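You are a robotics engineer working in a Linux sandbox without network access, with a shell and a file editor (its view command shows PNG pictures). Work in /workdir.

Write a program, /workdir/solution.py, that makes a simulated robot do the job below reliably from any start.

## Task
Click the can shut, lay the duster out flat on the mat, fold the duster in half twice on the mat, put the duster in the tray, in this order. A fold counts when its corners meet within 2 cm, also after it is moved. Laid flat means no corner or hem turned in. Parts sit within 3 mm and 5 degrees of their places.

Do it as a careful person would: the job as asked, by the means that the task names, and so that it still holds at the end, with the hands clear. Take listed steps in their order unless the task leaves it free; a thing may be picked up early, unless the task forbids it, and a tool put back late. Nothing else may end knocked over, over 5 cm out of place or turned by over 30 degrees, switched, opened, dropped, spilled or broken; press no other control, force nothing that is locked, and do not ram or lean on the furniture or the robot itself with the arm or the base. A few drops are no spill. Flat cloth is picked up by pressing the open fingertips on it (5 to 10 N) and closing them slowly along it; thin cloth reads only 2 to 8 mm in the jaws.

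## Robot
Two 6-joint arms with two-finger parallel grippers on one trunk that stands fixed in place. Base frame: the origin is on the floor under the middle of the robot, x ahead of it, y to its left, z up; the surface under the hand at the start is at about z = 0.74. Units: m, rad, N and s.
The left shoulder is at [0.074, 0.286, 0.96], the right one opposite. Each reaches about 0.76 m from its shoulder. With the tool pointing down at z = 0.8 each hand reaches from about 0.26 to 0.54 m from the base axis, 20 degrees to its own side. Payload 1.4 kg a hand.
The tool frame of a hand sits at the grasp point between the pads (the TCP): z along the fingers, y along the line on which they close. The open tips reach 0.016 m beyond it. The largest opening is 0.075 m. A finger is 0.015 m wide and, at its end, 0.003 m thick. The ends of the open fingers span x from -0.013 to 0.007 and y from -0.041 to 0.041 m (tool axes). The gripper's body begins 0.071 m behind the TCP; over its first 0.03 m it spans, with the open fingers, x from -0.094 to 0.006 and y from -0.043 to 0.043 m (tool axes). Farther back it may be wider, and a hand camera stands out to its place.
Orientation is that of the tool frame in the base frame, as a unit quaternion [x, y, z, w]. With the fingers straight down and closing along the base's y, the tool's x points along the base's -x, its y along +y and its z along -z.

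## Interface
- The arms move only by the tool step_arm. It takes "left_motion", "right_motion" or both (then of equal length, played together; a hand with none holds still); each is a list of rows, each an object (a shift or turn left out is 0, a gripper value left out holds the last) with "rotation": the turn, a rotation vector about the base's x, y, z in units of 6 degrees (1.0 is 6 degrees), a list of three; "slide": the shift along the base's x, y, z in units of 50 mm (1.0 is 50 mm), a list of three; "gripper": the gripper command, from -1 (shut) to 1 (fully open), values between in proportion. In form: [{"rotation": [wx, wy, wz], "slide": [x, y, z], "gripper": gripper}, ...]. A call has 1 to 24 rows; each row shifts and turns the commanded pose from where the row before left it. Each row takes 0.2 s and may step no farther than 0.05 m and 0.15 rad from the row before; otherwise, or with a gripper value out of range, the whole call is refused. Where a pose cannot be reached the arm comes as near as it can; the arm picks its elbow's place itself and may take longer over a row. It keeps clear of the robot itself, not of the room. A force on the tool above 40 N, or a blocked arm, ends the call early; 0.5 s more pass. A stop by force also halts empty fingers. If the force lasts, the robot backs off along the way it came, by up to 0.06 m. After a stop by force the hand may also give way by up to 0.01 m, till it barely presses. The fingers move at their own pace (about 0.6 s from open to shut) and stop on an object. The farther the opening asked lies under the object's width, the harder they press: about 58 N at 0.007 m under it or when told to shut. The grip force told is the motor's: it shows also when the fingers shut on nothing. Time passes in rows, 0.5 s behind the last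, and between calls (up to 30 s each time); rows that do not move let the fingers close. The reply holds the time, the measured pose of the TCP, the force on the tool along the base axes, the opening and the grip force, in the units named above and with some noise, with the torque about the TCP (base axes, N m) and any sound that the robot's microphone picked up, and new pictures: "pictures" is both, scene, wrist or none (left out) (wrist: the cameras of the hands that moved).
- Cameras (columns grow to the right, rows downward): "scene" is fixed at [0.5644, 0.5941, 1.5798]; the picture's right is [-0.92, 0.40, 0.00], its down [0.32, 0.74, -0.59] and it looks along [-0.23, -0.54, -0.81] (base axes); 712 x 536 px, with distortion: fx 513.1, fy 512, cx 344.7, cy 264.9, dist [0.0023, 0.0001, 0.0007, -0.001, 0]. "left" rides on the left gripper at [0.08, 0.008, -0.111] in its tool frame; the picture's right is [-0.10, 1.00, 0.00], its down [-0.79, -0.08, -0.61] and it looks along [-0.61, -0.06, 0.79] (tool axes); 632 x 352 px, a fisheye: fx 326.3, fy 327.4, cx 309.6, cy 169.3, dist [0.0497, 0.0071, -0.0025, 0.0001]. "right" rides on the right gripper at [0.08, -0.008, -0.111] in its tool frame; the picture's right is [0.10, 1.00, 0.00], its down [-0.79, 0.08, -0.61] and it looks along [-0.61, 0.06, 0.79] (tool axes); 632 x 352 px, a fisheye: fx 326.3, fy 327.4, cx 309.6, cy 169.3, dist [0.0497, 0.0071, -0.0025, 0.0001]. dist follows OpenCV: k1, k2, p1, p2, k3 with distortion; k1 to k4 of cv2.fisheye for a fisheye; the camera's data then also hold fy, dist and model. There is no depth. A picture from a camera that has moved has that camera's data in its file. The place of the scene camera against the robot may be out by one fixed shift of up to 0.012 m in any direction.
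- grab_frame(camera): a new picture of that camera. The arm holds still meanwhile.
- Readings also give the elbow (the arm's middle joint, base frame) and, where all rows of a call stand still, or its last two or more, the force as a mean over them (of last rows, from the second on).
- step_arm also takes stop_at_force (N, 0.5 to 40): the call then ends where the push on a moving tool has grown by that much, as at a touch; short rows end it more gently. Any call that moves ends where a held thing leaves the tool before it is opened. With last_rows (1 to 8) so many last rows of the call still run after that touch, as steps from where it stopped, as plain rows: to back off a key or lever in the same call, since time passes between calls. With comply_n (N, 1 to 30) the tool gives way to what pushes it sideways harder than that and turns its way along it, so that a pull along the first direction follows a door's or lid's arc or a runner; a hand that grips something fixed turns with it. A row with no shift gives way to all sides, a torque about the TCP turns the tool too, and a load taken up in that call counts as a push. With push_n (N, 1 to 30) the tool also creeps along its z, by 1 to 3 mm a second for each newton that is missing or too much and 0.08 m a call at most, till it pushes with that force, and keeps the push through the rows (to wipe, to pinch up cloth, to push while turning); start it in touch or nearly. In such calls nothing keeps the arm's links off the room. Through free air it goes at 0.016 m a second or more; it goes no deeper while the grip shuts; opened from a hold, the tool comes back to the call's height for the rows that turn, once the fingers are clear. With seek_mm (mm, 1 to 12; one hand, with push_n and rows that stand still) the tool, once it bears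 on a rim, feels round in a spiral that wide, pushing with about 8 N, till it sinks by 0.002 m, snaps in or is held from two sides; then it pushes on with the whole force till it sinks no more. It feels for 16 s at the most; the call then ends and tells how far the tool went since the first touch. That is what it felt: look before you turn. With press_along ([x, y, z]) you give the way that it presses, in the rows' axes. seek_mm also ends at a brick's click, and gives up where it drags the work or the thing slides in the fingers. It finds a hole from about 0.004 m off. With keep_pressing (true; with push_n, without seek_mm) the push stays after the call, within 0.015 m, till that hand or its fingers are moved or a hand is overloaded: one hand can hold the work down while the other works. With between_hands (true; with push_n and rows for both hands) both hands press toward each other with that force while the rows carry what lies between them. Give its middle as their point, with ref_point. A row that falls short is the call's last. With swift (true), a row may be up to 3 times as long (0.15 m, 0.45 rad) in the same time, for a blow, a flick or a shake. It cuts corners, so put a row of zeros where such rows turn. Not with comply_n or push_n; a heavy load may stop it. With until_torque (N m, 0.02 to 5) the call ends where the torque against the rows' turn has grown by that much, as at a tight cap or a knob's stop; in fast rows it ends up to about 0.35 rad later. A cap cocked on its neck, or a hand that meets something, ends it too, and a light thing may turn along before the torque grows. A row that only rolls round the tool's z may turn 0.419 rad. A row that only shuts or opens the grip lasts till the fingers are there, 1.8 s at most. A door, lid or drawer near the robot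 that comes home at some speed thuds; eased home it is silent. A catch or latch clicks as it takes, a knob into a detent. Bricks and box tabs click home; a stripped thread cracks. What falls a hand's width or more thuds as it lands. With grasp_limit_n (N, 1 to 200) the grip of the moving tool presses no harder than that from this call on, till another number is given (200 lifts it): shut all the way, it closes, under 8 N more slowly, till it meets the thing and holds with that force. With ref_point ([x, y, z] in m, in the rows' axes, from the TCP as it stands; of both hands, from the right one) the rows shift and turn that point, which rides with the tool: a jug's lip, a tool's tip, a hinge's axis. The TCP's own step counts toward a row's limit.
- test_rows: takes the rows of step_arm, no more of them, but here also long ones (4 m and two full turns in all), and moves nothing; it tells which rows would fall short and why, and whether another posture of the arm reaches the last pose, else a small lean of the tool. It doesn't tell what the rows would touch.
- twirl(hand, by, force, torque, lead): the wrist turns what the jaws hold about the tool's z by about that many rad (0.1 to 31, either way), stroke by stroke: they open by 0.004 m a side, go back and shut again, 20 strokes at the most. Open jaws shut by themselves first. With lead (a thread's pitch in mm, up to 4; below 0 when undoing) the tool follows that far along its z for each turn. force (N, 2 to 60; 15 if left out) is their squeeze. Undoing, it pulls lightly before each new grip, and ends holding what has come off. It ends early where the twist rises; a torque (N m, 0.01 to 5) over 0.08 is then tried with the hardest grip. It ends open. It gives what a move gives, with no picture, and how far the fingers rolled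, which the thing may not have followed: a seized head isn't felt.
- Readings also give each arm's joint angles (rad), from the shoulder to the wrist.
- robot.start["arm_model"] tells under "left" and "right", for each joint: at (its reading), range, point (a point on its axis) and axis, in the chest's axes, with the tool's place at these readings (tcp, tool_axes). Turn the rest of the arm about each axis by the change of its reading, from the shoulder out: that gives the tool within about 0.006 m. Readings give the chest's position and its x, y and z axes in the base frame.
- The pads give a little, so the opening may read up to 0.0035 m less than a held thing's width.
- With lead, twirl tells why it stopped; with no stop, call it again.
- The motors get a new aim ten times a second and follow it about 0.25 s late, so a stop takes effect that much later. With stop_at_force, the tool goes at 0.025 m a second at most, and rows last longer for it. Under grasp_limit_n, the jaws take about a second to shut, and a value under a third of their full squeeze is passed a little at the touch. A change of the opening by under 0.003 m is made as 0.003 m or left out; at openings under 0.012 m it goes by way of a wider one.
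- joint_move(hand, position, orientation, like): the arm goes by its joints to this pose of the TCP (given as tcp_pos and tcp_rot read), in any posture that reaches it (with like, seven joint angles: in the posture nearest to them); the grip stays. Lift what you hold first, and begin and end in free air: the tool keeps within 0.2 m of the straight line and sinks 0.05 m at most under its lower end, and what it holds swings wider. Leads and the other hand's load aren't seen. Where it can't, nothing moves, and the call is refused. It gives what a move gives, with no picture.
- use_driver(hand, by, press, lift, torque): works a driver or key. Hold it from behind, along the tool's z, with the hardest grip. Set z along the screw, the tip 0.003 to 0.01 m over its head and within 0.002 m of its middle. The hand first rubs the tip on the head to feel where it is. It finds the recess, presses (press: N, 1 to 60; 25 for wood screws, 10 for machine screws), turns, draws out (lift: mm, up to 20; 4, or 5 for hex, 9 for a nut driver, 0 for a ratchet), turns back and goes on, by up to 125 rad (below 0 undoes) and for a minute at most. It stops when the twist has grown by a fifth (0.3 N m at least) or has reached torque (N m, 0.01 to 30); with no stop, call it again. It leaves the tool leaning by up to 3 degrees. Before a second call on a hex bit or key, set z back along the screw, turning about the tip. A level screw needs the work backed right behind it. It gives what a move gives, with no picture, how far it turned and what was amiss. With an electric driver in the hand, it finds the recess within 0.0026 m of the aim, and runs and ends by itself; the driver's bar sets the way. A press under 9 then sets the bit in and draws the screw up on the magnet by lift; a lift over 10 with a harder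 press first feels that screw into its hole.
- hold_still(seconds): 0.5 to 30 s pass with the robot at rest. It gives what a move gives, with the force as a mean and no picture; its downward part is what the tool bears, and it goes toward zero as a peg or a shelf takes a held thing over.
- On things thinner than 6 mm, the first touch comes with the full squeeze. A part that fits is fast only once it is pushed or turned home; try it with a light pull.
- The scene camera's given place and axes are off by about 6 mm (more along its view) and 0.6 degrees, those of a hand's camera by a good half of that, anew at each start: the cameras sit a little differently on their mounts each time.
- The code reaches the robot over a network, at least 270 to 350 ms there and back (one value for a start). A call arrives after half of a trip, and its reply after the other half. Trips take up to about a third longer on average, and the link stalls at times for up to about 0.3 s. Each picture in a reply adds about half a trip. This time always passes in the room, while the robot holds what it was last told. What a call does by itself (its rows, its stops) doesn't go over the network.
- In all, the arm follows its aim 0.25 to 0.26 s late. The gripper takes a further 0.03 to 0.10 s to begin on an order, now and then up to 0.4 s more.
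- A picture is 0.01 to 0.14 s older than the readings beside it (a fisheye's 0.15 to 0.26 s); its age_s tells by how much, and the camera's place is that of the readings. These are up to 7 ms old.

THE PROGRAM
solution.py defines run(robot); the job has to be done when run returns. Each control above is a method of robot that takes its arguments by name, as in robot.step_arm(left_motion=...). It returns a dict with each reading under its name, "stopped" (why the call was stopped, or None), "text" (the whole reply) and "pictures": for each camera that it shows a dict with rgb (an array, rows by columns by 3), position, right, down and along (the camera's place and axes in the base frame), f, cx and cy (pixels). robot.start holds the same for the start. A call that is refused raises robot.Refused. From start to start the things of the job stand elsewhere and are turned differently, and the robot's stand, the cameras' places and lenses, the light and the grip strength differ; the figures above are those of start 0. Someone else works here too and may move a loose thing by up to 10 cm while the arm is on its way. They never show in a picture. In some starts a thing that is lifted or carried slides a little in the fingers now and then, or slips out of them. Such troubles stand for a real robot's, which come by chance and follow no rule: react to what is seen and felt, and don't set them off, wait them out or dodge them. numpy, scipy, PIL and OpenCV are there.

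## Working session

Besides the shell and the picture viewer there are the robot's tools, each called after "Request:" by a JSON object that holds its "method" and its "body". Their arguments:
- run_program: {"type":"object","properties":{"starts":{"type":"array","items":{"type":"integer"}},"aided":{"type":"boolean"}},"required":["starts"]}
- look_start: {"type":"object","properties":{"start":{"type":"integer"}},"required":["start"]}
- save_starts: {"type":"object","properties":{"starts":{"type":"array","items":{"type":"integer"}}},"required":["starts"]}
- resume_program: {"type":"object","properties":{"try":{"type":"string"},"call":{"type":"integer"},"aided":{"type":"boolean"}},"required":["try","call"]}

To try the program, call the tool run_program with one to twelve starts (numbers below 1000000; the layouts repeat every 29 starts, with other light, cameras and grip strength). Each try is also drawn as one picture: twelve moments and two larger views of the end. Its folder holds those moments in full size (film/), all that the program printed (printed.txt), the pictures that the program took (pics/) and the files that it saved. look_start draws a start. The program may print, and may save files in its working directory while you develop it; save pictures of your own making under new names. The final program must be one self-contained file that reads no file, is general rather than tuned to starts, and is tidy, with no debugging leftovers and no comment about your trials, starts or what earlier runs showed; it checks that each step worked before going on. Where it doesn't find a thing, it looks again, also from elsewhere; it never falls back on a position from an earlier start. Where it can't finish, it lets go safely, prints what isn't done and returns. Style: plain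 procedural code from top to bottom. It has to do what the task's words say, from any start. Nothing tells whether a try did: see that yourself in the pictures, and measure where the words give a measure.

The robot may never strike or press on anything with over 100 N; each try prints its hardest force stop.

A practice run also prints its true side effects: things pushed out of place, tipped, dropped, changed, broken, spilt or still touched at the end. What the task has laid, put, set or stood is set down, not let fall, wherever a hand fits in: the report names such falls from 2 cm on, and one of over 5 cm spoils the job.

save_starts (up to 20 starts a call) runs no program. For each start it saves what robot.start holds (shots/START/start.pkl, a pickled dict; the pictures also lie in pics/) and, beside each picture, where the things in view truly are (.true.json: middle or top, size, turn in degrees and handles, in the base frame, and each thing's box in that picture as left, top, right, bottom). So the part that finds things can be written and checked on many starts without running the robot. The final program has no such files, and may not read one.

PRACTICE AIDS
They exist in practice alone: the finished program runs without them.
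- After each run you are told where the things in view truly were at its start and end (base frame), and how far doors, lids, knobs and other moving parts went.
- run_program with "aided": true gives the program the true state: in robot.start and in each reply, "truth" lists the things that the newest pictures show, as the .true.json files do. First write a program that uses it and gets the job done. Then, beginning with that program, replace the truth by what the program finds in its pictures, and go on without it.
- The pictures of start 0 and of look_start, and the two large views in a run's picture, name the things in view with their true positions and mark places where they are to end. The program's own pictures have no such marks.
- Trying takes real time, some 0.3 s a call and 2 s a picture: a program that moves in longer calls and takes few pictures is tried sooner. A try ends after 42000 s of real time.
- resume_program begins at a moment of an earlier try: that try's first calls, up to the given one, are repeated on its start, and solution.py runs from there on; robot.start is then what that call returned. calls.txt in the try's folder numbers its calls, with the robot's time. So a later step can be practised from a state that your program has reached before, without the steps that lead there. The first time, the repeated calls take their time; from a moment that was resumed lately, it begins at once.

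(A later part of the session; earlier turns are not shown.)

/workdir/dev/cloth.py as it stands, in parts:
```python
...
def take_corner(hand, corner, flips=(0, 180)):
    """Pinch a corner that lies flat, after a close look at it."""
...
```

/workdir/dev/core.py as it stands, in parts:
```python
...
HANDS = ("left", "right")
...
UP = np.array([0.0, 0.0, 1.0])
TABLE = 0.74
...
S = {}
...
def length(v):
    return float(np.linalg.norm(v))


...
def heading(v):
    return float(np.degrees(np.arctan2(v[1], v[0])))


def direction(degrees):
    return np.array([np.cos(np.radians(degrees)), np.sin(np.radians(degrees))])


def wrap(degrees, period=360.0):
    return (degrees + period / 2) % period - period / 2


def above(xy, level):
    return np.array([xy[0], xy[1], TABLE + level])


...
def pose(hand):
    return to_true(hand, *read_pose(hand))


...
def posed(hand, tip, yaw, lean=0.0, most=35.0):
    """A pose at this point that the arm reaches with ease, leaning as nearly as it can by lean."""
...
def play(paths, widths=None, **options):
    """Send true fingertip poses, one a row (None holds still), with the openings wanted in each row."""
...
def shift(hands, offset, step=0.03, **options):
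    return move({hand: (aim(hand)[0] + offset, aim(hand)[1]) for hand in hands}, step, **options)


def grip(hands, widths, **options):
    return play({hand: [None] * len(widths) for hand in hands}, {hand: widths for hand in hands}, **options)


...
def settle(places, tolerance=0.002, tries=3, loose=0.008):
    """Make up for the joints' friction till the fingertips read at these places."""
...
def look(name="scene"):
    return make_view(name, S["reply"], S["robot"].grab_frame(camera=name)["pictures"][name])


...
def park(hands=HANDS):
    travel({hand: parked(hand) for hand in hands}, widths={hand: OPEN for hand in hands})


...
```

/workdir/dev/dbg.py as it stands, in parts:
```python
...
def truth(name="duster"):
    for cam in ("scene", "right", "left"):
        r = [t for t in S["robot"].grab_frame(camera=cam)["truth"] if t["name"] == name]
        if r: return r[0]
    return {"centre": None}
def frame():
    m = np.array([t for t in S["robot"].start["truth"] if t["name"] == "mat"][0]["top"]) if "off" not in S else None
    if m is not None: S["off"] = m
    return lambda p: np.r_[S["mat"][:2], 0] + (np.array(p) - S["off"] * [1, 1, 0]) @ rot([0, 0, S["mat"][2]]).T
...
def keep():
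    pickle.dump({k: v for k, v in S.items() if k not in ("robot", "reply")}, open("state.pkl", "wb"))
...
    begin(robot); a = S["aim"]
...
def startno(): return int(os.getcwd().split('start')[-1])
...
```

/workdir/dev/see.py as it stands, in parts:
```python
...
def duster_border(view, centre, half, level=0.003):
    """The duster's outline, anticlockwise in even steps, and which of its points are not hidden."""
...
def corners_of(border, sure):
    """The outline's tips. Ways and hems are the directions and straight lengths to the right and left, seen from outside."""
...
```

```bash
cd /workdir/dev; cat cloth.py; cat e18.py; cat dbg.py; cat off.py
```

```text
# ---------------------------------------------------------------- handling the duster

PRESS = {"push_n": 7, "press_along": [0, 0, -1]}


def obstacles(hand):
    """Posts on the can, the tray and the other hand."""
    other = OTHER[hand]
    return np.vstack([ring(S["can"], 0.03, 0.045), tray_posts(*S["tray"]), hand_points(*pose(other), opening(other))])


def facing(hand, xy, yaw, lean=0, width=0.04, flips=(0, 180)):
    """The cheapest way to stand on a point with the fingers facing about along yaw or against it: its cost, turn and flip."""
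    p, posts, best = above(xy, 0.0), obstacles(hand), (np.inf, None, 0)
    for flip in flips:
        for off in (0, 15, -15, 30, -30, 45, -45):
            cost = abs(off) / 30 + flip / 180
            if cost < best[0]:
                R = posed(hand, p, yaw + flip + off, lean)[1]
                cost += (4 * (1 + R[2, 2]) + 30 * max(0, 0.2 - margin(hand, p, R))
                         + 200 * max(0, 0.015 - clearance(hand_points(p, R, width), posts)))
                best = min(best, (cost, R, flip), key=lambda choice: choice[0])
    return best


def hover(hand, xy, R, distance, width=0.04):
    """Look at a point from this far back along the fingers."""
    travel({hand: (above(xy, 0.0) - distance * R[:, 2] + 0.5 * max(0, distance - 0.06) * R[:, 0], R)}, 0.1, {hand: width}, pictures="wrist")
    return hand_view(hand)


def pinch(hand, xy, R, width=0.04):
    """Press the open fingertips on flat cloth, close them slowly and lift a little."""
    if not lower({hand: (above(xy, 0.008), R)}, widths={hand: width}):
        return False
    grip([hand], [width] * 5, **PRESS)
    shut([hand], 6, **PRESS)
    z = height(hand)
    move({hand: (above(aim(hand)[0], 0.02), R)}, 0.012, rest=1)
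    print(" pinch %s yaw %.0f lean %.0f z %.1f o %.1f" % (hand, heading(R[:, 1]) - 90, np.degrees(np.arcsin(-R[2, 0])), z * 1000, opening(hand) * 1000))
    return holding([hand])


def take_corner(hand, corner, flips=(0, 180)):
    """Pinch a corner that lies flat, after a close look at it."""
    for bite in (0.012, 0.017, 0.022):
        cost, R, S["flip"][hand] = facing(hand, corner["tip"], corner["inward"], flips=flips)
        near = [c for c in corners_in(hover(hand, corner["tip"], R, 0.07), corner["tip"], 0.1)
                if length(c["tip"] - corner["tip"]) < 0.035 and abs(wrap(c["inward"] - corner["inward"])) < 45]
        if not near or cost > 6:
            return False
        corner = min(near, key=lambda c: length(c["tip"] - corner["tip"]))
        if pinch(hand, corner["point"] + bite * direction(corner["inward"]), R):
            return True
    return False


def take_tip(hand, middle, tip):
    """Creep up on a tip that stands out of the heap till the fingers catch its very end."""
    outward = unit(tip - middle)
    for distance in (0.14, 0.06):
        R = facing(hand, tip, heading(-outward), 20, flips=(0,))[1]
        border, sure = duster_border(hover(hand, tip, R, distance), tip, 0.12, 0.012)
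        near = border[sure & (np.linalg.norm(border - tip, axis=1) < 0.3 * distance)]
        if not len(near):
            return False
        tip = near[np.argmax(near @ outward)]
    ahead = unit(-R[:2, 0])
    lower({hand: (above(tip - 0.014 * ahead, 0.004), R)})
    for k in range(9):
        if shut([hand]):
            print(" crept", k, opening(hand))
            return True
        grip([hand], [0.04])
        move({hand: (aim(hand)[0] + above(tip + (0.005 * k - 0.009) * ahead, 0.004) - pose(hand)[0], R)}, rest=1)
    return False


def trail(hand, twist):
    """Let the duster hang from one hand, then draw it onto the mat so that its lowest corner trails flat; gives that corner."""
    side, other = SIDE[hand], OTHER[hand]
    start = np.array([S["mat"][0] / 2 + 0.19, np.clip(S["mat"][1] - 0.13 * side, -0.05, 0.28)])
    way, yaw = direction(100 * side), -side * (70 + twist)
    move({hand: posed(hand, above(aim(hand)[0], max(0.2, height(hand))), heading(aim(hand)[1][:, 1]) - 90, 20, 70)}, 0.03)
    move({hand: posed(hand, above((start + aim(hand)[0][:2]) / 2, 0.42), yaw, 30, 70)}, 0.03)
    move({hand: posed(hand, above(start, 0.43), yaw, 30, 70)}, 0.03, rest=4)
    report("hang")
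    for along, level in ((0.0, 0.39), (0.1, 0.32), (0.31, 0.13)):
        move({hand: posed(hand, above(start + along * way, level), yaw, 20, 70)}, 0.025)
    if not holding([hand]):
        return None
    spot, held = start + 0.01 * way, pose(hand)[0][:2]
    tips = corners_in(hover(other, spot, posed(other, above(spot, 0.1), 80 * side)[1], 0.17, OPEN), spot, 0.19)
    return max(tips, key=lambda c: length(c["tip"] - held), default=None)


def hold_apart(x, y, span, level, yaw=40, step=0.025, **options):
    """Both hands side by side across the table, turned toward each other."""
    return move({hand: posed(hand, above((x, y + span / 2 * SIDE[hand]), level), (S["flip"][hand] / 2 - yaw) * SIDE[hand], 100 * level, 70)
                 for hand in HANDS}, step, **options)


def near_edge():
    return max(S["mat"][0] - S["mat"][3] + 0.02, 0.245)


def find_neighbour(hand):
    """With a corner in one hand, bring the next corner out onto the mat and take it with the other hand."""
    other, k = OTHER[hand], HANDS.index(hand)
    for twist in (0, 30, -30, 0):
        tail = trail(hand, twist)
        print(" tail", tail and (tail["tip"], round(tail["angle"]), tail["hems"], round(length(tail["tip"] - pose(hand)[0][:2]), 3)))
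        if tail is None or tail["clean"] and tail["hems"][k] > 0.05:
            break
        park([other])
    else:
        return False
    if tail is None:
        return False
    spot = tail["tip"] + 0.06 * tail["ways"][k]
    yaw = heading(pose(hand)[0][:2] - spot)
    R = facing(other, spot, yaw, flips=(0,))[1]
    travel({other: (above(spot, 0.04), R)}, 0.06, {other: 0.04})
    if not any(pinch(other, spot + bite * tail["ways"][1 - k], R) for bite in (0.01, 0.016)):
        return False
    S["flip"] = {"left": 0, "right": 0}
    x, y = near_edge(), S["mat"][1]
    hold_apart(x + 0.06, y, 0.26, 0.2, 60)
    hold_apart(x, y, 0.3, 0.27, 60, rest=2)
    report("hang2")
    for along, level in ((0.0, 0.24), (0.1, 0.17), (0.27, 0.05)):
        hold_apart(x + along, y, 0.3, level, 50)
    if not holding(HANDS):
        return False
    grip([other], [0.02, 0.04, 0.04])
    spot, held = np.array([x + 0.07, y]), pose(hand)[0][:2]
    tips = [c for c in corners_in(hover(other, spot, posed(other, above(spot, 0.1), 30 * SIDE[hand])[1], 0.16, OPEN), spot, 0.19)
            if c["clean"] and 0.2 < length(c["tip"] - held) < 0.31]
    print(" next", [(c["tip"], c["hems"], round(length(c["tip"] - held), 3)) for c in tips]); report("wedge")
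    return bool(tips) and take_corner(other, min(tips, key=lambda c: c["tip"][0]), (0,))


def lay_out():
    """Let the duster hang from two corners, then draw it flat onto the mat toward the robot."""
    x, y = near_edge(), S["mat"][1]
    middle = (aim("left")[0] + aim("right")[0]) / 2
    hold_apart(middle[0], middle[1], 0.22, 0.15)
    hold_apart(x + 0.15, y, 0.25, 0.34)
    hold_apart(x + 0.3, y, 0.26, 0.34, rest=3)
    report("hang3")
    for along, level in ((0.35, 0.29), (0.25, 0.21), (0.12, 0.1), (0.012, 0.012)):
        hold_apart(x + along, y, 0.26, level)
    return holding(HANDS)


def let_go(hands=HANDS):
    grip(hands, [0.01, 0.02, 0.03, 0.04, 0.04])
    shift(hands, 0.06 * UP, 0.02)
    park()
def setup(robot):
    begin(robot); survey(); frame(); park(); S['flip']={'left':0,'right':0}
    S['can']=search(CAN,'right'); clear_mat(); keep()
def heap():
    v=look(); border,sure=duster_border(v,S['mat'][:2]+[0.05,-0.2],0.35,0.02)
    middle=border.mean(0); R=posed('right',above(middle,0.1),heading(middle-shoulder('right')[:2]),10)[1]
    border,sure=duster_border(hover('right',middle,R,0.2,OPEN),middle,0.19,0.015)
    middle=(border.min(0)+border.max(0))/2
    tip=border[np.argmax(border@direction(-135))]
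    c=true_corners(); print('tip',tip-c[1,:2],c[1,2])
    return middle,tip
def run(robot):
    setup(robot)
    if take_tip('right',*heap()) and find_neighbour('right'): lay_out()
    let_go(); report('end'); keep()
import time, pickle, os
np.set_printoptions(precision=3, suppress=True, linewidth=170)
T0 = time.time()
def truth(name="duster"):
    for cam in ("scene", "right", "left"):
        r = [t for t in S["robot"].grab_frame(camera=cam)["truth"] if t["name"] == name]
        if r: return r[0]
    return {"centre": None}
def frame():
    m = np.array([t for t in S["robot"].start["truth"] if t["name"] == "mat"][0]["top"]) if "off" not in S else None
    if m is not None: S["off"] = m
    return lambda p: np.r_[S["mat"][:2], 0] + (np.array(p) - S["off"] * [1, 1, 0]) @ rot([0, 0, S["mat"][2]]).T
def cloth(tag=""):
    t = truth(); c = frame()(t["own_corners"])
    d = [round(float(np.linalg.norm(c[i] - c[j])), 3) for i, j in [(0, 1), (1, 2), (2, 3), (3, 0), (0, 2), (1, 3)]]
    print("%.0f" % S["reply"]["time"], tag, c.round(3).tolist(), t["lies_open"], t["top_z"], d)
    return c
def show(tag, hands=HANDS):
    r = S["reply"]
    print("%.0f %s" % (r["time"], tag), *["%s p%s aim%s f%s o%.4f" % (h[0], pose(h)[0], aim(h)[0], r[h + "_wrist_force"], r[h + "_opening"]) for h in hands], (r["stopped"] or "")[24:90])
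def keep():
    pickle.dump({k: v for k, v in S.items() if k not in ("robot", "reply")}, open("state.pkl", "wb"))
def restore(robot, name):
    begin(robot); a = S["aim"]
    S.update(pickle.load(open("/workdir/runs/%s/state.pkl" % name, "rb"))); S["aim"] = a
def both(x,yc,w,h,yaw=25,step=0.025,least=15,**o):
    move({hd: posed(hd,above((x,yc+w/2*SIDE[hd]),h),-yaw*SIDE[hd],least,65) for hd in HANDS},step,**o)
def note(tag):
    c = frame()(truth()["own_corners"]); 
    print("%.0f"%S["reply"]["time"], tag, (c*100).round(0).astype(int).tolist(), *["%s%s %.1f"%(h[0],(pose(h)[0]*100).round(0).astype(int).tolist(),opening(h)*1000) for h in HANDS if opening(h)<0.03])
    return c
def dists(c): return [round(length(c[i]-c[j])*100) for i,j in [(0,1),(1,2),(2,3),(3,0),(0,2),(1,3)]]
def startno(): return int(os.getcwd().split('start')[-1])
def true_corners(): return frame()(truth()['own_corners'])
def report(tag):
    t=truth(); c=frame()(t['own_corners']); print(tag,'open %.2f top %.3f'%(t['lies_open'],t['top_z']),dists(c)); return c,frame()(t['centre']),t['lies_open']
import sys
_play=play
def play(paths,widths=None,**o):
    ok=_play(paths,widths,**o); r=S['reply']; f=sys._getframe(1); names=[]
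    while f and len(names)<3:
        if f.f_code.co_name not in ('move','shift','grip','<genexpr>'): names.append(f.f_code.co_name)
        f=f.f_back
    with open('log.txt','a') as out:
        print('%.0f'%r['time'],'<'.join(names[:2]),*['%s %s d%s y%.0f p%.0f f%s o%.1f'%(h[0],np.round((pose(h)[0]-TABLE*UP)*1000).astype(int),np.round((aim(h)[0]-pose(h)[0])*1000).astype(int),heading(pose(h)[1][:,1])-90,np.degrees(np.arcsin(-pose(h)[1][2,0])),np.round(r[h+'_wrist_force']).astype(int),opening(h)*1000) for h in paths],'STOP '+r['stopped'][:110] if r['stopped'] else '',r.get('heard') or '',file=out)
    return ok
# offline access to the pictures of a run
import sys,glob,cv2,numpy as np,json,pickle,os
exec(open('/workdir/dev/core.py').read()); exec(open('/workdir/dev/things.py').read())
np.set_printoptions(precision=3, suppress=True, linewidth=170)
_s=pickle.load(open('/workdir/shots/0/start.pkl','rb')); MOUNT={}
for h in HANDS:
    p,R=read_pose(h,_s); c=_s['pictures'][h]; MOUNT[h]=R.T@(np.array(c['position'])-p), R.T@np.array([c['right'],c['down'],c['along']]).T
def state(run):
    S.clear(); S.update(pickle.load(open(run+'/state.pkl','rb')))
def view_of(f,w=0.04):
    j=json.load(open(f[:-4]+'.json')); j['rgb']=cv2.imread(f)[:,:,::-1].copy(); name=f[:-4].split('_')[-1]; rep=None
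    if name!='scene':
        R=np.array([j['right'],j['down'],j['along']]).T@MOUNT[name][1].T; R=Rotation.from_matrix(R)
        rep={name+'_opening':w,name+'_tcp_pos':np.array(j['position'])-R.apply(MOUNT[name][0]),name+'_tcp_rot':R.as_quat()}
    return make_view(name,rep,j)
def true_of(n):
    T={}
    for f in glob.glob(f'/workdir/shots/{n%29}/pics/*.true.json'):
        for t in json.load(open(f))['things']: T[t['name']+('_top' if 'top' in t and t['name']=='tray' else '')]=t
    return T
def mine(T,p): return S['mat'][:2]+rot([0,0,S['mat'][2]])[:2,:2]@(np.array(p[:2])-T['mat']['top'][:2])
def replay_survey(run):
    fs=sorted(glob.glob(run+'/pics/*.png')); S.clear()
    S.update(edges=[], white={}, tip={hand: np.zeros(3) for hand in HANDS}, error={"scene": np.zeros(6), "left": np.zeros(ERROR_TERMS), "right": np.zeros(ERROR_TERMS)})
    fs=[f for f in fs if int(os.path.basename(f)[:3])>0]
    find_mat(view_of([f for f in fs if 'scene' in f][0])); shots={}
    for h in HANDS:
        shots[h]=[view_of(f) for f in [f for f in fs if h in os.path.basename(f)][:4]]
        for v in shots[h]: remember_edges(v)
    calibrate((40, 20, 10, 5, 3, 1.5, 1.5))
    for h in HANDS: S['tip'][h]=find_fingertips(h,shots[h])
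    return shots
exec(open('/workdir/dev/see.py').read())
def top(v,c,half,level=0.003,size=260,mark=True,tag=''):
    g=np.linspace(half,-half,size); X,Y=np.meshgrid(c[0]+g,c[1]+g,indexing='ij')
    px=project(v,np.c_[X.ravel(),Y.ravel(),np.full(X.size,TABLE+level)]).reshape(size,size,2)
    im=sample(v['rgb'],px)[:,:,::-1].copy()
    im[(px[...,0]<0)|(px[...,1]<0)|(px[...,0]>v['rgb'].shape[1])|(px[...,1]>v['rgb'].shape[0])]=0
    P=lambda p: tuple(int(x) for x in ((half-(np.array(p[:2])-c))/2/half*size)[::-1])
    if mark:
        for k in corners_in(v,np.array(c),half,level):
            col=(255,0,0) if k['clean'] else (0,0,255)
            for w,l in zip(k['ways'],k['hems']): cv2.line(im,P(k['tip']),P(k['tip']+w*max(l,0.005)),col,1)
    cv2.putText(im,tag,(3,12),0,.42,(255,255,255),2); cv2.putText(im,tag,(3,12),0,.42,(0,0,200),1)
    return im
def tile(ims,cols):
    ims=list(ims)
    while len(ims)%cols: ims.append(0*ims[0])
    cv2.imwrite('/workdir/tmp/a.png',np.vstack([np.hstack(ims[i:i+cols]) for i in range(0,len(ims),cols)]))
def pics(r,name,first=0,last=9999): return [f for f in sorted(glob.glob(r+f'/pics/*{name}.png')) if first<=int(os.path.basename(f).split('_')[0])<=last]
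def tagof(f): return f.split('/')[-3][9:]+':'+os.path.basename(f)[:5]
```

```bash
cd /workdir/dev; cat can.py; cat tray.py
```

```text
# ---------------------------------------------------------------- the can

def stance(hand, places, width, posts, leans=(0, -5, 5, -10, 10, -15, 15, 20)):
    """The turn at each of these places, and one lean for all, that is easy to reach and clear of the posts."""
    def best_turn(p, lean):
        outward = heading(p - shoulder(hand))
        return min((abs(off) / 90 + 30 * max(0, 0.2 - margin(hand, p, tool(outward + off, lean)))
                    + 150 * max(0, 0.025 - clearance(hand_points(p, tool(outward + off, lean), width), posts)), outward + off)
                   for off in range(-90, 91, 15))

    options = {lean: [best_turn(p, lean) for p in places] for lean in leans}
    lean = min(leans, key=lambda lean: abs(lean) / 20 + sum(cost for cost, _ in options[lean]))
    return [tool(yaw, lean) for _, yaw in options[lean]], lean


def take_lid(hand, lid, level, can):
    """Grip the lid, which lies at this height; gives the hand's lean, or None."""
    places, posts = [above(lid, level + 0.002), above(can, 0.032)], np.zeros((0, 3))
    for distance, reach in ((0.12, 0.13), (0.04, 0.025)):
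        (R, _), lean = stance(hand, places, OPEN, posts)
        travel({hand: (places[0] - distance * R[:, 2], R)}, 0.1, {hand: OPEN}, pictures="wrist")
        view = hand_view(hand)
        lid, score = find_disc(view, LID, lid, reach, level + LID["height"])
        if score < 0.35:
            return None
        places[0] = above(lid, level + 0.002)
        if level == 0:
            posts = clutter(view, lid, 0.12)
    spot = places[0] + 0.004 * R[:, 0] * [1, 1, 0]
    if lower({hand: (spot, R)}):
        S["lid_level"] = height(hand) - level
        grip([hand], [0], grasp_limit_n=24)
    return lean if 0.05 < opening(hand) < 0.064 else None


def seat_lid(hand, can, lean):
    """Carry the lid to the can and feel it down over the rim; gives the can's place, or None."""
    aside, level, width = 0.075, 0.085, 6
    for _ in range(6):
        (R,), _ = stance(hand, [above(can, 0.032)], 0.06, np.zeros((0, 3)), [lean])
        side = R[:, 1] * np.sign(R[:, 1] @ (S["lid_from"][0] - above(can, 0.04)))
        travel({hand: (above(can, 0.04) + aside * side - (level - 0.04) * R[:, 2] - 0.015 * R[:, 0], R)}, 0.085, pictures="wrist")
        view, tip = hand_view(hand), pose(hand)[0][:2]
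        lid, rim = find_disc(view, LID, tip, 0.02, height(hand) + LID["height"] - S["lid_level"])
        if rim < 0.3 or opening(hand) < 0.05:
            return None
        seen, rim = find_disc(view, CAN, can, 0.13)
        print("can", seen, rim, lid - tip)
        ready = rim > 0.35 and length(seen - can) < 0.025 and aside > 0
        can, aside, level = (seen, 0.075, 0.085) if rim > 0.35 else (can, 0.0, 0.18)
        if ready:
            spot = tip + find_disc(view, CAN, can, 0.01)[0] - lid
            travel({hand: (above(spot, 0.056), R)}, 0.085)
            settle({hand: above(spot, 0.047)}, 0.0012, 4)
            grip([hand], [0] * 8, push_n=8, seek_mm=width, press_along=[0, 0, -1])
            show("seek", [hand])
            if height(hand) - S["lid_level"] < 0.035 or width > 8:
                return can
            width += 2
    return None


def put_lid_down(hand):
    """Set a lid that is still in the hand back on the table, and open the hand."""
    if opening(hand) > 0.02 and opening(hand) < 0.07:
        travel({hand: (S["lid_from"][0] + 0.02 * UP, S["lid_from"][1])}, 0.085)
        shift([hand], -0.025 * UP, 0.005, stop_at_force=5)
    grip([hand], [OPEN] * 2, grasp_limit_n=200)


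def press_lid(hand, can):
    """Press on the lid with the fingertips; gives where it lies and the height of its top, or None."""
    R = aim(hand)[1]
    move({hand: (above(can, 0.04) - 0.045 * R[:, 2], R)}, 0.02, rest=2, pictures="wrist")
    lid, score = find_disc(hand_view(hand), LID, can, 0.025, 0.045)
    if score < 0.35:
        return None
    for off in (0.004, -0.006):
        if "snap" in S["heard"] or "click" in S["heard"]:
            break
        spot = lid + off * R[:2, 0]
        move({hand: (above(spot, 0.065), R)}, 0.02, {hand: 0.02}, rest=2)
        settle({hand: above(spot, 0.056)})
        grip([hand], [0.02] * 14, push_n=30, press_along=[0, 0, -1])
        S["lid_top"] = height(hand)
        show("press", [hand])
        move({hand: (above(aim(hand)[0], 0.09), R)}, 0.012, rest=1)
        travel({hand: aim(hand)}, 0.05)
    return lid


def close_can():
    hand, lid, level = "right", None, 0.0
    for _ in range(6):
        if level == 0:
            park()
            can, lid = search(CAN, hand), search(LID, hand)
            if can is None or lid is None:
                continue
        lean = take_lid(hand, lid, level, can)
        S["lid_from"], S["heard"], level = pose(hand), "", 0.0
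        can = None if lean is None else seat_lid(hand, can, lean)
        if can is None:
            put_lid_down(hand)
            continue
        grip([hand], [OPEN] * 2, grasp_limit_n=200)
        lid = press_lid(hand, can)
        if "snap" in S["heard"] or "click" in S["heard"]:
            S["can"] = can
            return True
        if lid is not None:
            level = S["lid_top"] - LID["height"]
    return False


# ---------------------------------------------------------------- the tray

def wall_grip(tray, wall, along, flip, lean):
    """The hand's pose on one of the tray's walls."""
    middle, turn = tray
    xy = middle + (TRAY_SIDE / 2 - 0.003) * direction(turn + wall) + along * direction(turn + wall + 90)
    return above(xy, 0.013), tool(turn + wall + flip, lean)


def slide_tray(tray, goal, posts):
    """Slide the tray by one wall; gives the hand's poses at the start and the end, or None."""
    hand = "left"
    goal = goal[0], tray[1] + wrap(goal[1] - tray[1], 90)

    def cost(choice):
        poses = [wall_grip(place, *choice) for place in (tray, goal)]
        return (abs(choice[1]) * 10 + abs(choice[3]) / 20 + 30 * max(0, 0.3 - min(margin(hand, *p) for p in poses))
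                + sum(abs(wrap(heading(-R[:, 0]) - heading(p - shoulder(hand)))) / 180 for p, R in poses)
                + 150 * max(0, 0.03 - min(clearance(hand_points(*p, 0.045), posts) for p in poses)))

    choice = min(((wall, along, flip, lean) for wall in (0, 90, 180, 270) for along in (-0.06, 0, 0.06)
                  for flip in (-90, 90) for lean in (0, 10, 20)), key=cost)
    p, R = wall_grip(tray, *choice)
    travel({hand: (p + 0.035 * UP, R)}, widths={hand: 0.045})
    settle({hand: p + 0.03 * UP}, 0.004)
    if not (shift([hand], -0.028 * UP, 0.005, stop_at_force=8) and settle({hand: p}, 0.003)):
        return None
    grip([hand], [0], grasp_limit_n=25)
    if not 0.0015 < opening(hand) < 0.012:
        return None
    before, off = pose(hand), aim(hand)[0] - pose(hand)[0]
    rows = int(max(length(goal[0] - tray[0]) / 0.015, abs(goal[1] - tray[1]) / 4)) + 1
    path = [wall_grip((tray[0] + t * (goal[0] - tray[0]), tray[1] + t * (goal[1] - tray[1])), *choice) for t in np.arange(1, rows + 1) / rows]
    play({hand: [(q + off * UP, Q) for q, Q in path] + [None] * 2})
    settle({hand: path[-1][0]}, 0.004, 1)
    return before, pose(hand)


def move_tray(goal, posts, tolerance):
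    """Bring the tray to a place, looking after each slide. The place that it came from is kept."""
    slid = None
    for attempt in range(5):
        tray = search_tray()
        if tray is None:
            park()
            continue
        if slid and "tray_home" not in S:
            (p0, R0), (p1, R1) = slid
            back = R0 @ R1.T
            S["tray_home"] = p0[:2] + back[:2, :2] @ (tray[0] - p1[:2]), tray[1] + heading(back[:, 0])
        S["tray"], place = tray, goal(tray)
        if length(place[0] - tray[0]) < tolerance and abs(wrap(place[1] - tray[1], 90)) < 6:
            return True
        if attempt < 4:
            slid = slide_tray(tray, place, posts)
            grip(["left"], [0.045] * 2, grasp_limit_n=200)
            shift(["left"], 0.06 * UP, 0.02)
            park()
    return False


def clear_mat():
    """Slide the tray off the mat, to its left."""
    x, y, turn, _, half = S["mat"]
    return move_tray(lambda tray: (np.array([np.clip(tray[0][0], x - 0.05, 0.5), y + half + 0.145]), np.degrees(turn)), np.zeros((0, 3)), 0.015)
```

```bash
cd /workdir/runs; ls; for r in 025_start3 025_start8 026_start5 026_start19; do echo $r; tail -3 $r/calls.txt; cat $r/printed.txt; done; cat ../shots/0/pics/000_scene.true.json | head -150
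```

```text
003_start0
004_start0
005_start0
006_start0
007_start0
008_start0
008_start3
008_start5
009_start1
009_start3
009_start4
010_start4
011_start1
011_start3
011_start4
011_start7
012_start1
013_start1
014_start1
015_start0
015_start1
015_start2
015_start3
015_start4
015_start5
015_start6
015_start7
016_start10
016_start11
016_start12
016_start13
016_start14
016_start15
016_start8
016_start9
017_start10
017_start11
017_start12
017_start13
017_start14
017_start15
017_start8
017_start9
018_start1
018_start12
018_start3
018_start4
018_start6
018_start7
019_start0
019_start11
019_start15
019_start28
020_start0
020_start15
020_start28
021_start0
022_start0
022_start15
022_start28
023_start14
023_start16
023_start2
023_start21
023_start28
023_start7
024_start0
024_start11
024_start14
024_start19
024_start28
024_start3
024_start5
024_start8
025_start0
025_start14
025_start19
025_start3
025_start5
025_start8
026_start0
026_start11
026_start14
026_start19
026_start28
026_start5
025_start3
88 181.8 s step_arm
89 185.5 s step_arm
90 185.8 s grab_frame
tip [0.013 0.005] 0.766
 crept 0 0.001
hang open 0.18 top 1.211 [26, 24, 15, 13, 2, 38]
 tail (array([0.307, 0.055]), 108, (0.08, 0.04), 0.229)
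hang open 0.15 top 1.207 [26, 23, 15, 11, 6, 37]
 tail (array([0.397, 0.103]), 88, (0.08, 0.08), 0.323)
 pinch left yaw -107 lean -0 z -0.1 o 1.2
hang2 open 0.18 top 1.048 [28, 25, 12, 15, 6, 32]
 next [(array([0.398, 0.025]), (0.2, 0.16), 0.255)]
wedge open 0.50 top 0.822 [26, 23, 11, 16, 8, 31]
 pinch left yaw -6 lean -0 z -1.1 o 2.0
hang3 open 0.09 top 1.116 [29, 24, 29, 23, 36, 39]
end open 0.94 top 0.757 [29, 28, 30, 29, 40, 41]
025_start8
80 158.8 s step_arm
81 162.7 s step_arm
82 163.1 s grab_frame
tip [0.054 0.015] 0.756
 crept 2 0.0013
hang open 0.17 top 1.201 [27, 25, 15, 13, 3, 38]
 tail (array([0.42 , 0.256]), 86, (0.08, 0.08), 0.363)
 pinch left yaw -110 lean -0 z -0.7 o 1.8
hang2 open 0.21 top 1.029 [29, 27, 24, 29, 6, 41]
 next [(array([0.321, 0.111]), (0.2, 0.25), 0.265)]
wedge open 0.63 top 0.815 [27, 23, 22, 30, 10, 40]
 pinch left yaw 6 lean -0 z 0.2 o 2.0
hang3 open 0.10 top 1.115 [28, 25, 29, 22, 36, 38]
end open 0.96 top 0.756 [29, 27, 30, 30, 40, 41]
026_start5
77 163.0 s step_arm
78 167.2 s step_arm
79 167.6 s grab_frame
tip [ 0.022 -0.023] 0.762
 crept 0 0.0011
hang open 0.17 top 1.218 [23, 23, 14, 16, 5, 36]
 tail (array([0.482, 0.166]), 96, (0.12, 0.08), 0.29)
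 pinch left yaw -121 lean -0 z -2.0 o 2.2
hang2 open 0.15 top 1.040 [28, 25, 16, 15, 3, 37]
 next [(array([0.434, 0.191]), (0.12, 0.04), 0.259)]
wedge open 0.42 top 0.826 [26, 23, 20, 20, 4, 35]
 pinch left yaw -12 lean -0 z -0.6 o 1.9
hang3 open 0.09 top 1.116 [29, 23, 29, 23, 36, 38]
end open 0.97 top 0.755 [28, 29, 29, 30, 42, 40]
026_start19
117 258.7 s step_arm
118 262.3 s step_arm
119 262.8 s grab_frame
tip [ 0.002 -0.   ] 0.75
 crept 3 0.0016
hang open 0.15 top 1.201 [23, 22, 14, 15, 3, 35]
 tail (array([0.358, 0.118]), 111, (0.08, 0.08), 0.286)
hang open 0.18 top 1.206 [24, 21, 16, 12, 4, 34]
 tail (array([0.335, 0.124]), 110, (0.06, 0.06), 0.298)
hang open 0.18 top 1.199 [25, 21, 15, 11, 4, 35]
 tail (array([0.399, 0.112]), 108, (0.04, 0.04), 0.297)
hang open 0.18 top 1.198 [25, 21, 16, 11, 4, 35]
 tail (array([0.408, 0.119]), 92, (0.06, 0.08), 0.302)
 pinch left yaw -109 lean -0 z -1.3 o 1.6
hang2 open 0.14 top 1.039 [26, 27, 11, 25, 19, 37]
 next [(array([ 0.289, -0.04 ]), (0.16, 0.16), 0.247)]
wedge open 0.69 top 0.816 [25, 25, 9, 27, 23, 34]
 pinch left yaw 19 lean -0 z -0.3 o 0.0
 pinch left yaw 19 lean -0 z -0.5 o 1.1
hang3 open 0.10 top 1.112 [28, 23, 27, 22, 35, 36]
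end open 0.95 top 0.758 [29, 28, 29, 28, 40, 41]
{"time_s": 0.0, "things": [{"name": "wax can", "centre": [0.321, -0.156, 0.759], "size": [0.054, 0.054, 0.039], "yaw": -100.0, "tilt": 0, "foot_top_z": [0.74, 0.779], "box": [299, 180, 324, 209]}, {"name": "wax can lid", "centre": [0.328, -0.326, 0.746], "size": [0.058, 0.058, 0.013], "yaw": 99.0, "tilt": 0, "foot_top_z": [0.74, 0.753], "box": [270, 141, 295, 162]}, {"name": "duster", "centre": [0.478, -0.141, 0.76], "corners": [[0.409, -0.22, 0.752], [0.56, -0.081, 0.748], [0.473, -0.033, 0.742], [0.393, -0.158, 0.741]], "top_z": 0.808, "own_corners": [[0.409, -0.117, 0.741], [0.409, -0.22, 0.752], [0.515, -0.112, 0.741], [0.473, -0.033, 0.742]], "lies_open": 0.24, "box": [202, 187, 283, 264]}, {"name": "mat", "top": [0.41, 0.055, 0.74], "size": [0.348, 0.38], "yaw": -90.0}, {"name": "tray", "top": [0.426, 0.296, 0.744], "size": [0.214, 0.214], "yaw": -91.0}, {"name": "crayon", "centre": [0.321, -0.411, 0.748], "size": [0.1, 0.016, 0.018], "yaw": -20.0, "tilt": 30, "foot_top_z": [0.736, 0.759], "box": [254, 125, 295, 133]}, {"name": "tray", "centre": [0.426, 0.296, 0.755], "size": [0.225, 0.225, 0.03], "yaw": -91.0, "tilt": 0, "foot_top_z": [0.74, 0.77], "box": [267, 315, 442, 487]}]}
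```

View /workdir/runs/026_start5/film.png

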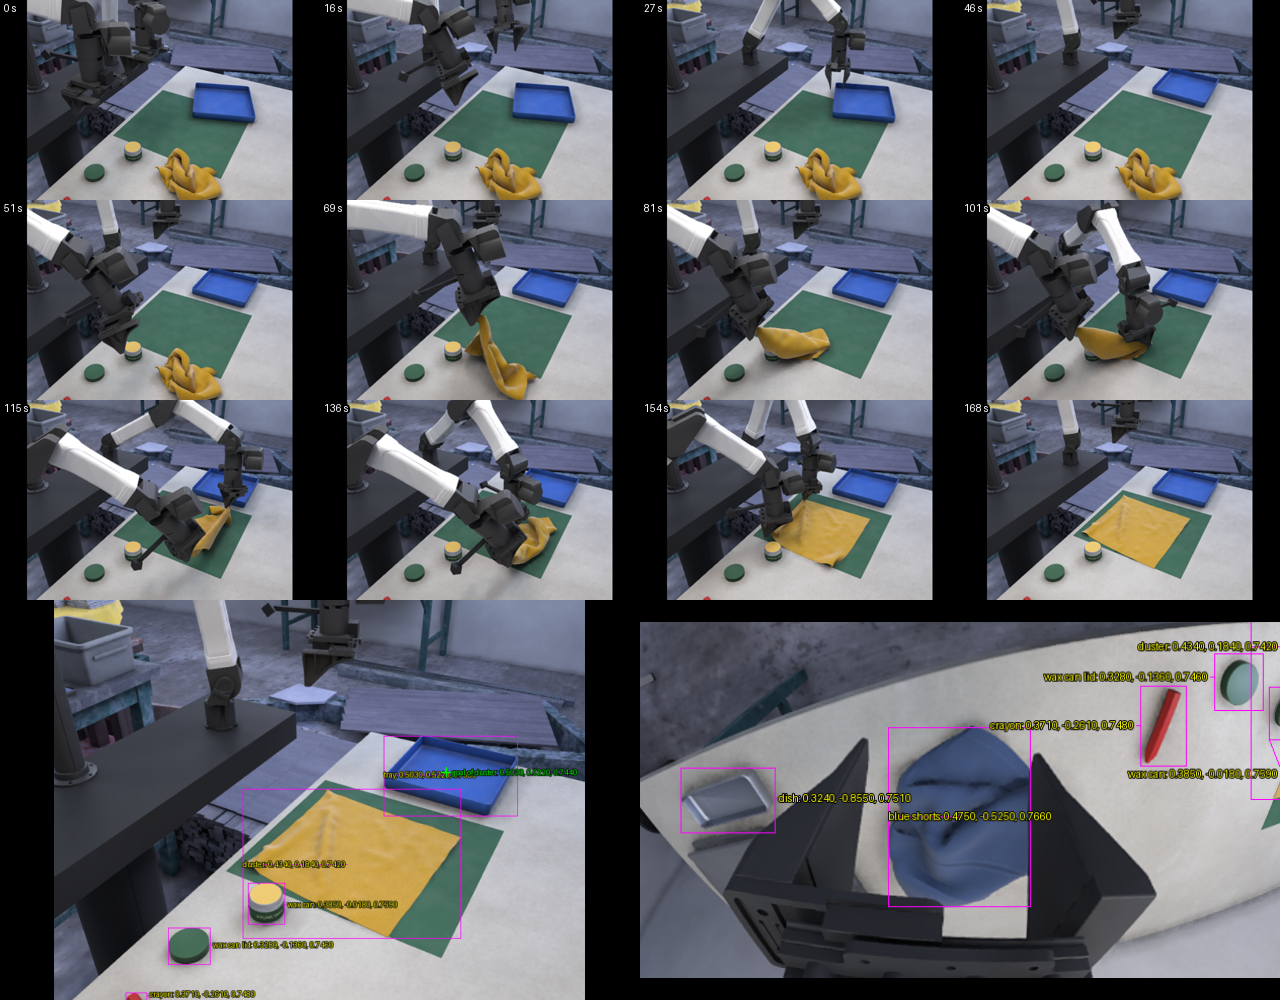

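```bash
cd /workdir/dev; cat > fold.py <<'E'


# ---------------------------------------------------------------- folding

def four_corners(view, centre, half, level=0.003):
    """The outline's tips toward near right, far right, far left and near left, and the share of their quadrangle that it fills."""
    border, sure = duster_border(view, centre, half, level)
    tips = corners_of(border, sure)
    if len(tips) < 4:
        return None, 0.0
    four = [max(tips, key=lambda c: c["tip"] @ direction(a)) for a in (-135, -45, 45, 135)]
    area = cv2.contourArea(np.float32([c["tip"] for c in four]))
    return four, cv2.contourArea(border.astype(np.float32)) / (area + 1e-9)


def fold_over(targets, yaws, end=0.012, rise=0.4):
    """Carry what the hands hold in a low arch to the targets."""
    starts = {hand: pose(hand) for hand in targets}
    paths = {hand: [] for hand in targets}
    for hand, (p, R) in starts.items():
        span, yaw = length(targets[hand] - p[:2]), heading(R[:, 1]) - 90
        for t in np.arange(1, 21) / 20:
            level = end + (p[2] - TABLE - end) * (1 - t) + rise * span * np.sin(np.pi * t) ** 0.8 * (t < 1)
            paths[hand].append(posed(hand, above(p[:2] + t * (targets[hand] - p[:2]), level), yaw + t * wrap(yaws[hand] - yaw), 0, 60))
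    play(paths)
    settle({hand: above(targets[hand], end) for hand in targets})
E
cat > e19.py <<'E'
RUN={3:'025_start3',8:'025_start8',5:'026_start5',19:'026_start19'}
def pairs(tag):
    t=truth(); c=frame()(t['own_corners']); print(tag,'open %.2f top %.3f'%(t['lies_open'],t['top_z']),((c-TABLE*UP)*1000).round().astype(int).tolist(),dists(c))
def run(robot):
    restore(robot,RUN[startno()])
    four,fill=four_corners(look(),S['mat'][:2],0.26)
    print([(c['tip'],round(c['angle']),round(c['blunt']*1000)) for c in four],fill); pairs('flat')
    take_corner('right',four[0],(0,)); take_corner('left',four[3],(0,)); pairs('held')
    tg={'right':four[1]['tip']+0.012*direction(four[1]['inward']),'left':four[2]['tip']+0.012*direction(four[2]['inward'])}
    fold_over(tg,{'right':45,'left':-45}); robot.grab_frame(camera='left'); robot.grab_frame(camera='right'); pairs('over')
    grip(HANDS,[0.01,0.02,0.02]); shift(HANDS,0.05*UP,0.01,rest=1,pictures='wrist'); park(); pairs('done'); keep()
E
./mk.sh core.py things.py can.py tray.py see.py cloth.py fold.py dbg.py e19.py
```

```text
dups ['play']
```

Request:
{"method": "resume_program", "body": {"try": "026_start5", "call": 78, "aided": true}}

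```text
start 5: the program ran to its end; ended at 225 s after 31 calls; force stops 0; side effects: none; picture: runs/027_start5/film.png
truly, at the start (base frame, m): wax can middle [0.385, -0.018, 0.759], turned 49.0 degrees; wax can lid middle [0.328, -0.136, 0.746], turned 102.0 degrees; duster middle [0.566, -0.032, 0.761], its own corners [[0.52, 0.029, 0.741], [0.477, -0.042, 0.762], [0.624, -0.02, 0.742], [0.635, 0.037, 0.754]], 22% lying open; mat top [0.46, 0.205, 0.74], turned -90.0 degrees; tray top [0.529, 0.399, 0.744], turned -69.0 degrees; crayon middle [0.371, -0.261, 0.748], turned -20.0 degrees; tray middle [0.529, 0.399, 0.755], turned -69.0 degrees
truly, at the end (base frame, m): wax can middle [0.385, -0.018, 0.759], turned 49.0 degrees; wax can lid middle [0.328, -0.136, 0.746], turned 102.0 degrees; duster middle [0.533, 0.173, 0.744], its own corners [[0.564, 0.313, 0.753], [0.548, 0.029, 0.749], [0.562, 0.026, 0.741], [0.566, 0.325, 0.741]], 48% lying open; mat top [0.46, 0.205, 0.74], turned -90.0 degrees; tray top [0.503, 0.522, 0.744], turned -90.0 degrees; crayon middle [0.371, -0.261, 0.748], turned -20.0 degrees; blue shorts middle [0.475, -0.525, 0.766], its own corners (two of the hem, then the upper outer ends) [[0.503, -0.448, 0.741], [0.511, -0.625, 0.741], [0.47, -0.514, 0.761], [0.5, -0.505, 0.768]], the middle of its top edge [0.515, -0.454, 0.765], 21% lying open; tray middle [0.503, 0.522, 0.755], turned -90.0 degrees
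[(array([0.294, 0.059]), 101, 1), (array([0.573, 0.024]), 91, 0), (array([0.591, 0.315]), 92, 2), (array([0.302, 0.336]), 83, 2)] 1.0065906853411881
flat open 0.97 top 0.755 [[298, 340, 7], [287, 56, 2], [575, 25, 1], [593, 317, 2]] [28, 29, 29, 30, 42, 40]
 pinch right yaw 37 lean -0 z 1.2 o 1.9
 pinch left yaw -46 lean -0 z 1.1 o 1.9
held open 0.89 top 0.766 [[289, 333, 26], [290, 58, 1], [565, 28, 1], [571, 325, 2]] [28, 28, 30, 28, 41, 39]
over open 0.47 top 0.764 [[568, 311, 10], [553, 28, 2], [565, 27, 1], [571, 324, 1]] [28, 1, 30, 2, 28, 30]
done open 0.48 top 0.762 [[567, 312, 13], [551, 28, 9], [565, 25, 1], [569, 324, 1]] [28, 2, 30, 2, 29, 30]
```

View /workdir/runs/027_start5/film.png

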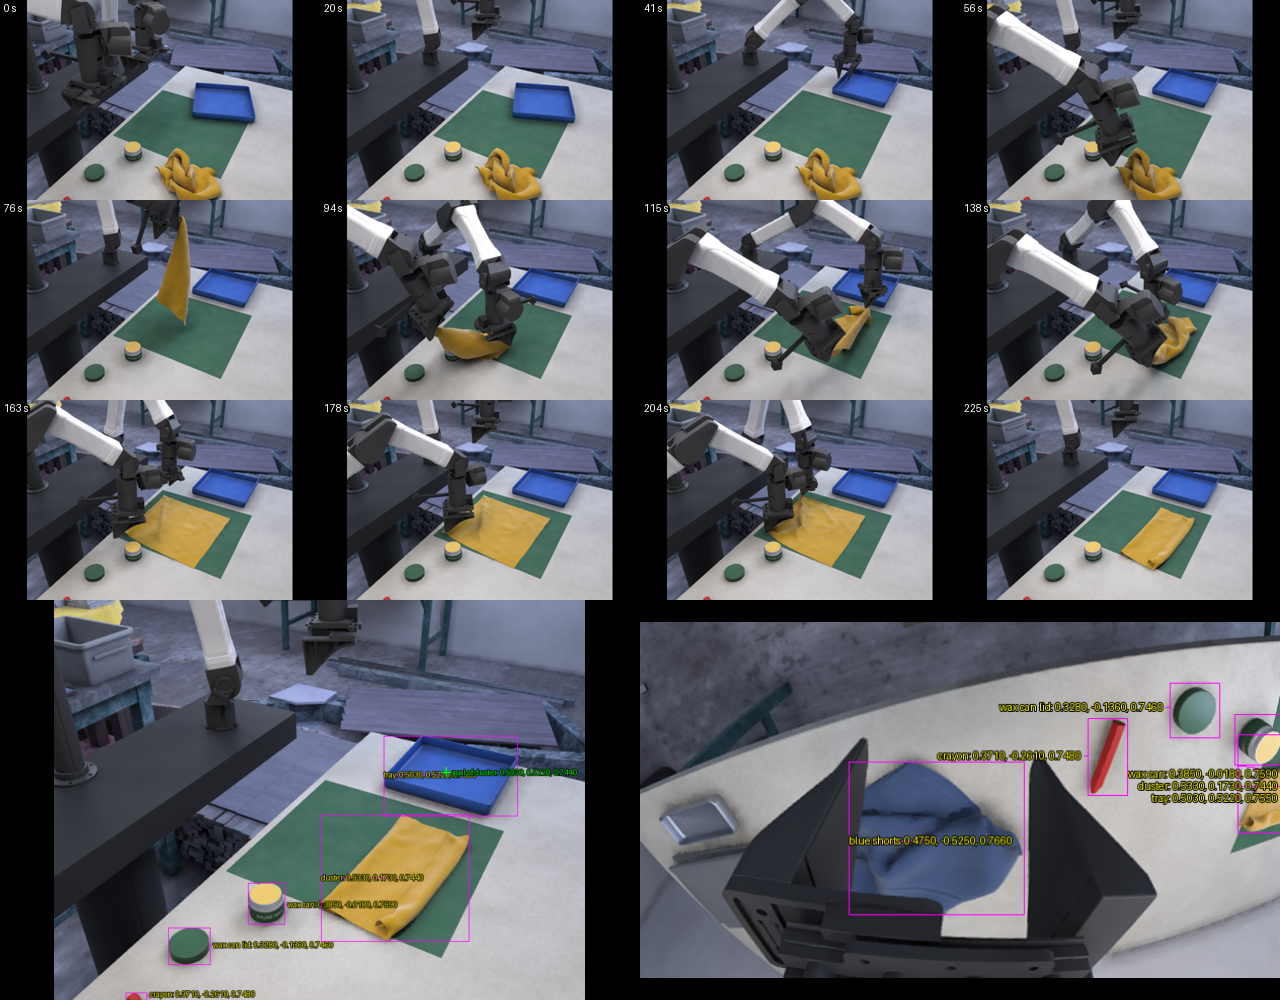

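```bash
cd /workdir/runs/027_start5; cat log.txt; ls pics; cat calls.txt | tail -40
```

```text
173 travel<hover r [290  58  81] d[  0  -2 -11] y36 p1 f[-1  0  0] o39.4  
175 lower<pinch r [293  60  34] d[ 5  3 -6] y36 p-1 f[-3 -5  1] o39.4  
176 settle<lower r [297  65  26] d[ 5  1 -6] y37 p-1 f[-3 -4  0] o39.4  
178 lower<pinch r [299  68  14] d[  3  -1 -10] y37 p-0 f[-2 -3  1] o39.4  
179 settle<lower r [299  66   7] d[ 2 -4 -9] y37 p0 f[1 2 0] o39.4  
180 settle<lower r [297  63   3] d[ 2 -3 -4] y37 p-0 f[0 2 0] o39.4  
182 settle<lower r [297  62   4] d[ 3 -2  0] y37 p-0 f[1 2 0] o39.4  
184 pinch<take_corner r [298  64   2] d[ 2 -4 -9] y37 p0 f[0 1 2] o39.4  
187 shut<pinch r [302  62   1] d[-2 -2 -9] y37 p0 f[ 1  1 10] o1.9  
188 pinch<take_corner r [301  61   3] d[-1 -1 17] y37 p0 f[2 3 1] o1.9  
192 travel<hover l [303 344  81] d[ -5  -4 -11] y-45 p2 f[0 0 2] o39.4  
194 lower<pinch l [305 328  27] d[1 0 1] y-46 p1 f[0 1 2] o39.4  
196 lower<pinch l [307 327  11] d[-1  0  1] y-46 p1 f[-1  0  2] o39.4  
197 settle<lower l [306 327   8] d[-2  1  1] y-46 p2 f[0 1 1] o39.4  
199 pinch<take_corner l [306 328   1] d[-2  0 -9] y-46 p1 f[-1  0 10] o39.4  
202 shut<pinch l [302 324   1] d[ 1  4 -9] y-46 p1 f[ 1 -1 10] o2.2  
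204 pinch<take_corner l [297 324  16] d[6 4 4] y-46 p1 f[ 2  0 -2] o1.9  
209 fold_over<run r [560  35   6] d[ 5 -2  6] y45 p32 f[-3 -2  1] o1.9 l [570 301  16] d[12  6 -4] y-44 p15 f[-5 -1  0] o1.9  
211 settle<fold_over r [572  38  16] d[-1 -7  2] y45 p34 f[-6 -2  0] o1.9 l [593 305  18] d[  2   8 -10] y-44 p17 f[-7 -1  0] o1.9  
212 settle<fold_over r [565  35   3] d[-1 -9 11] y45 p33 f[5 4 3] o1.9 l [581 304   3] d[ 3 12 -2] y-45 p17 f[4 0 2] o1.9  
213 settle<fold_over r [564  34   4] d[  0 -10  18] y46 p33 f[6 6 0] o1.9 l [581 304   4] d[ 5 15  7] y-45 p17 f[-1 -1  1] o1.9  
217 run<<module> l [581 310   3] d[5 9 7] y-44 p17 f[ 0 -1  1] o20.0 r [564  36   5] d[  0 -12  18] y46 p33 f[4 2 0] o19.7  
219 run<<module> l [577 313  42] d[ 9  7 18] y-44 p15 f[ 1  1 -2] o20.0 r [555  22  38] d[ 9  2 35] y45 p30 f[ 0  0 -1] o19.7  
224 travel<park l [221 409 236] d[-1  1 -6] y20 p2 f[2 0 1] o75.1 r [ 215 -413  212] d[ 5  3 18] y-20 p-1 f[-1  1 -1] o75.1  
104_scene.json
104_scene.png
105_scene.json
105_scene.png
106_right.json
106_right.png
118_left.json
118_left.png
126_scene.json
126_scene.png
131_left.json
131_left.png
132_right.json
132_right.png
133_scene.json
133_scene.png
135_left.json
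135_left.png
135_right.json
135_right.png
137_scene.json
137_scene.png
70 145.4 s step_arm
71 145.7 s grab_frame
72 147.3 s step_arm
73 149.4 s step_arm
74 151.7 s step_arm
75 153.7 s step_arm
76 161.3 s step_arm
77 163.0 s step_arm
78 167.2 s step_arm
79 167.6 s grab_frame
80 168.2 s grab_frame
81 173.2 s step_arm
82 175.1 s step_arm
83 176.3 s step_arm
84 178.0 s step_arm
85 179.2 s step_arm
86 180.4 s step_arm
87 181.7 s step_arm
88 183.5 s step_arm
89 186.8 s step_arm
90 188.4 s step_arm
91 192.2 s step_arm
92 194.3 s step_arm
93 195.9 s step_arm
94 197.2 s step_arm
95 199.0 s step_arm
96 201.9 s step_arm
97 203.5 s step_arm
98 203.8 s grab_frame
99 209.1 s step_arm
100 210.6 s step_arm
101 211.8 s step_arm
102 213.0 s step_arm
103 213.3 s grab_frame
104 213.8 s grab_frame
105 214.3 s grab_frame
106 216.8 s step_arm
107 219.2 s step_arm
108 224.0 s step_arm
109 224.3 s grab_frame
```

```bash
cd /workdir/runs/027_start5/pics; python3 -c "
import cv2,numpy as np
f=['106_right','118_left','131_left','132_right','135_left','135_right']
im=[cv2.imread(x+'.png') for x in f]
cv2.imwrite('/workdir/tmp/a.png',np.vstack([np.hstack(im[i:i+2]) for i in (0,2,4)]))"
```

```text
(no output)
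```

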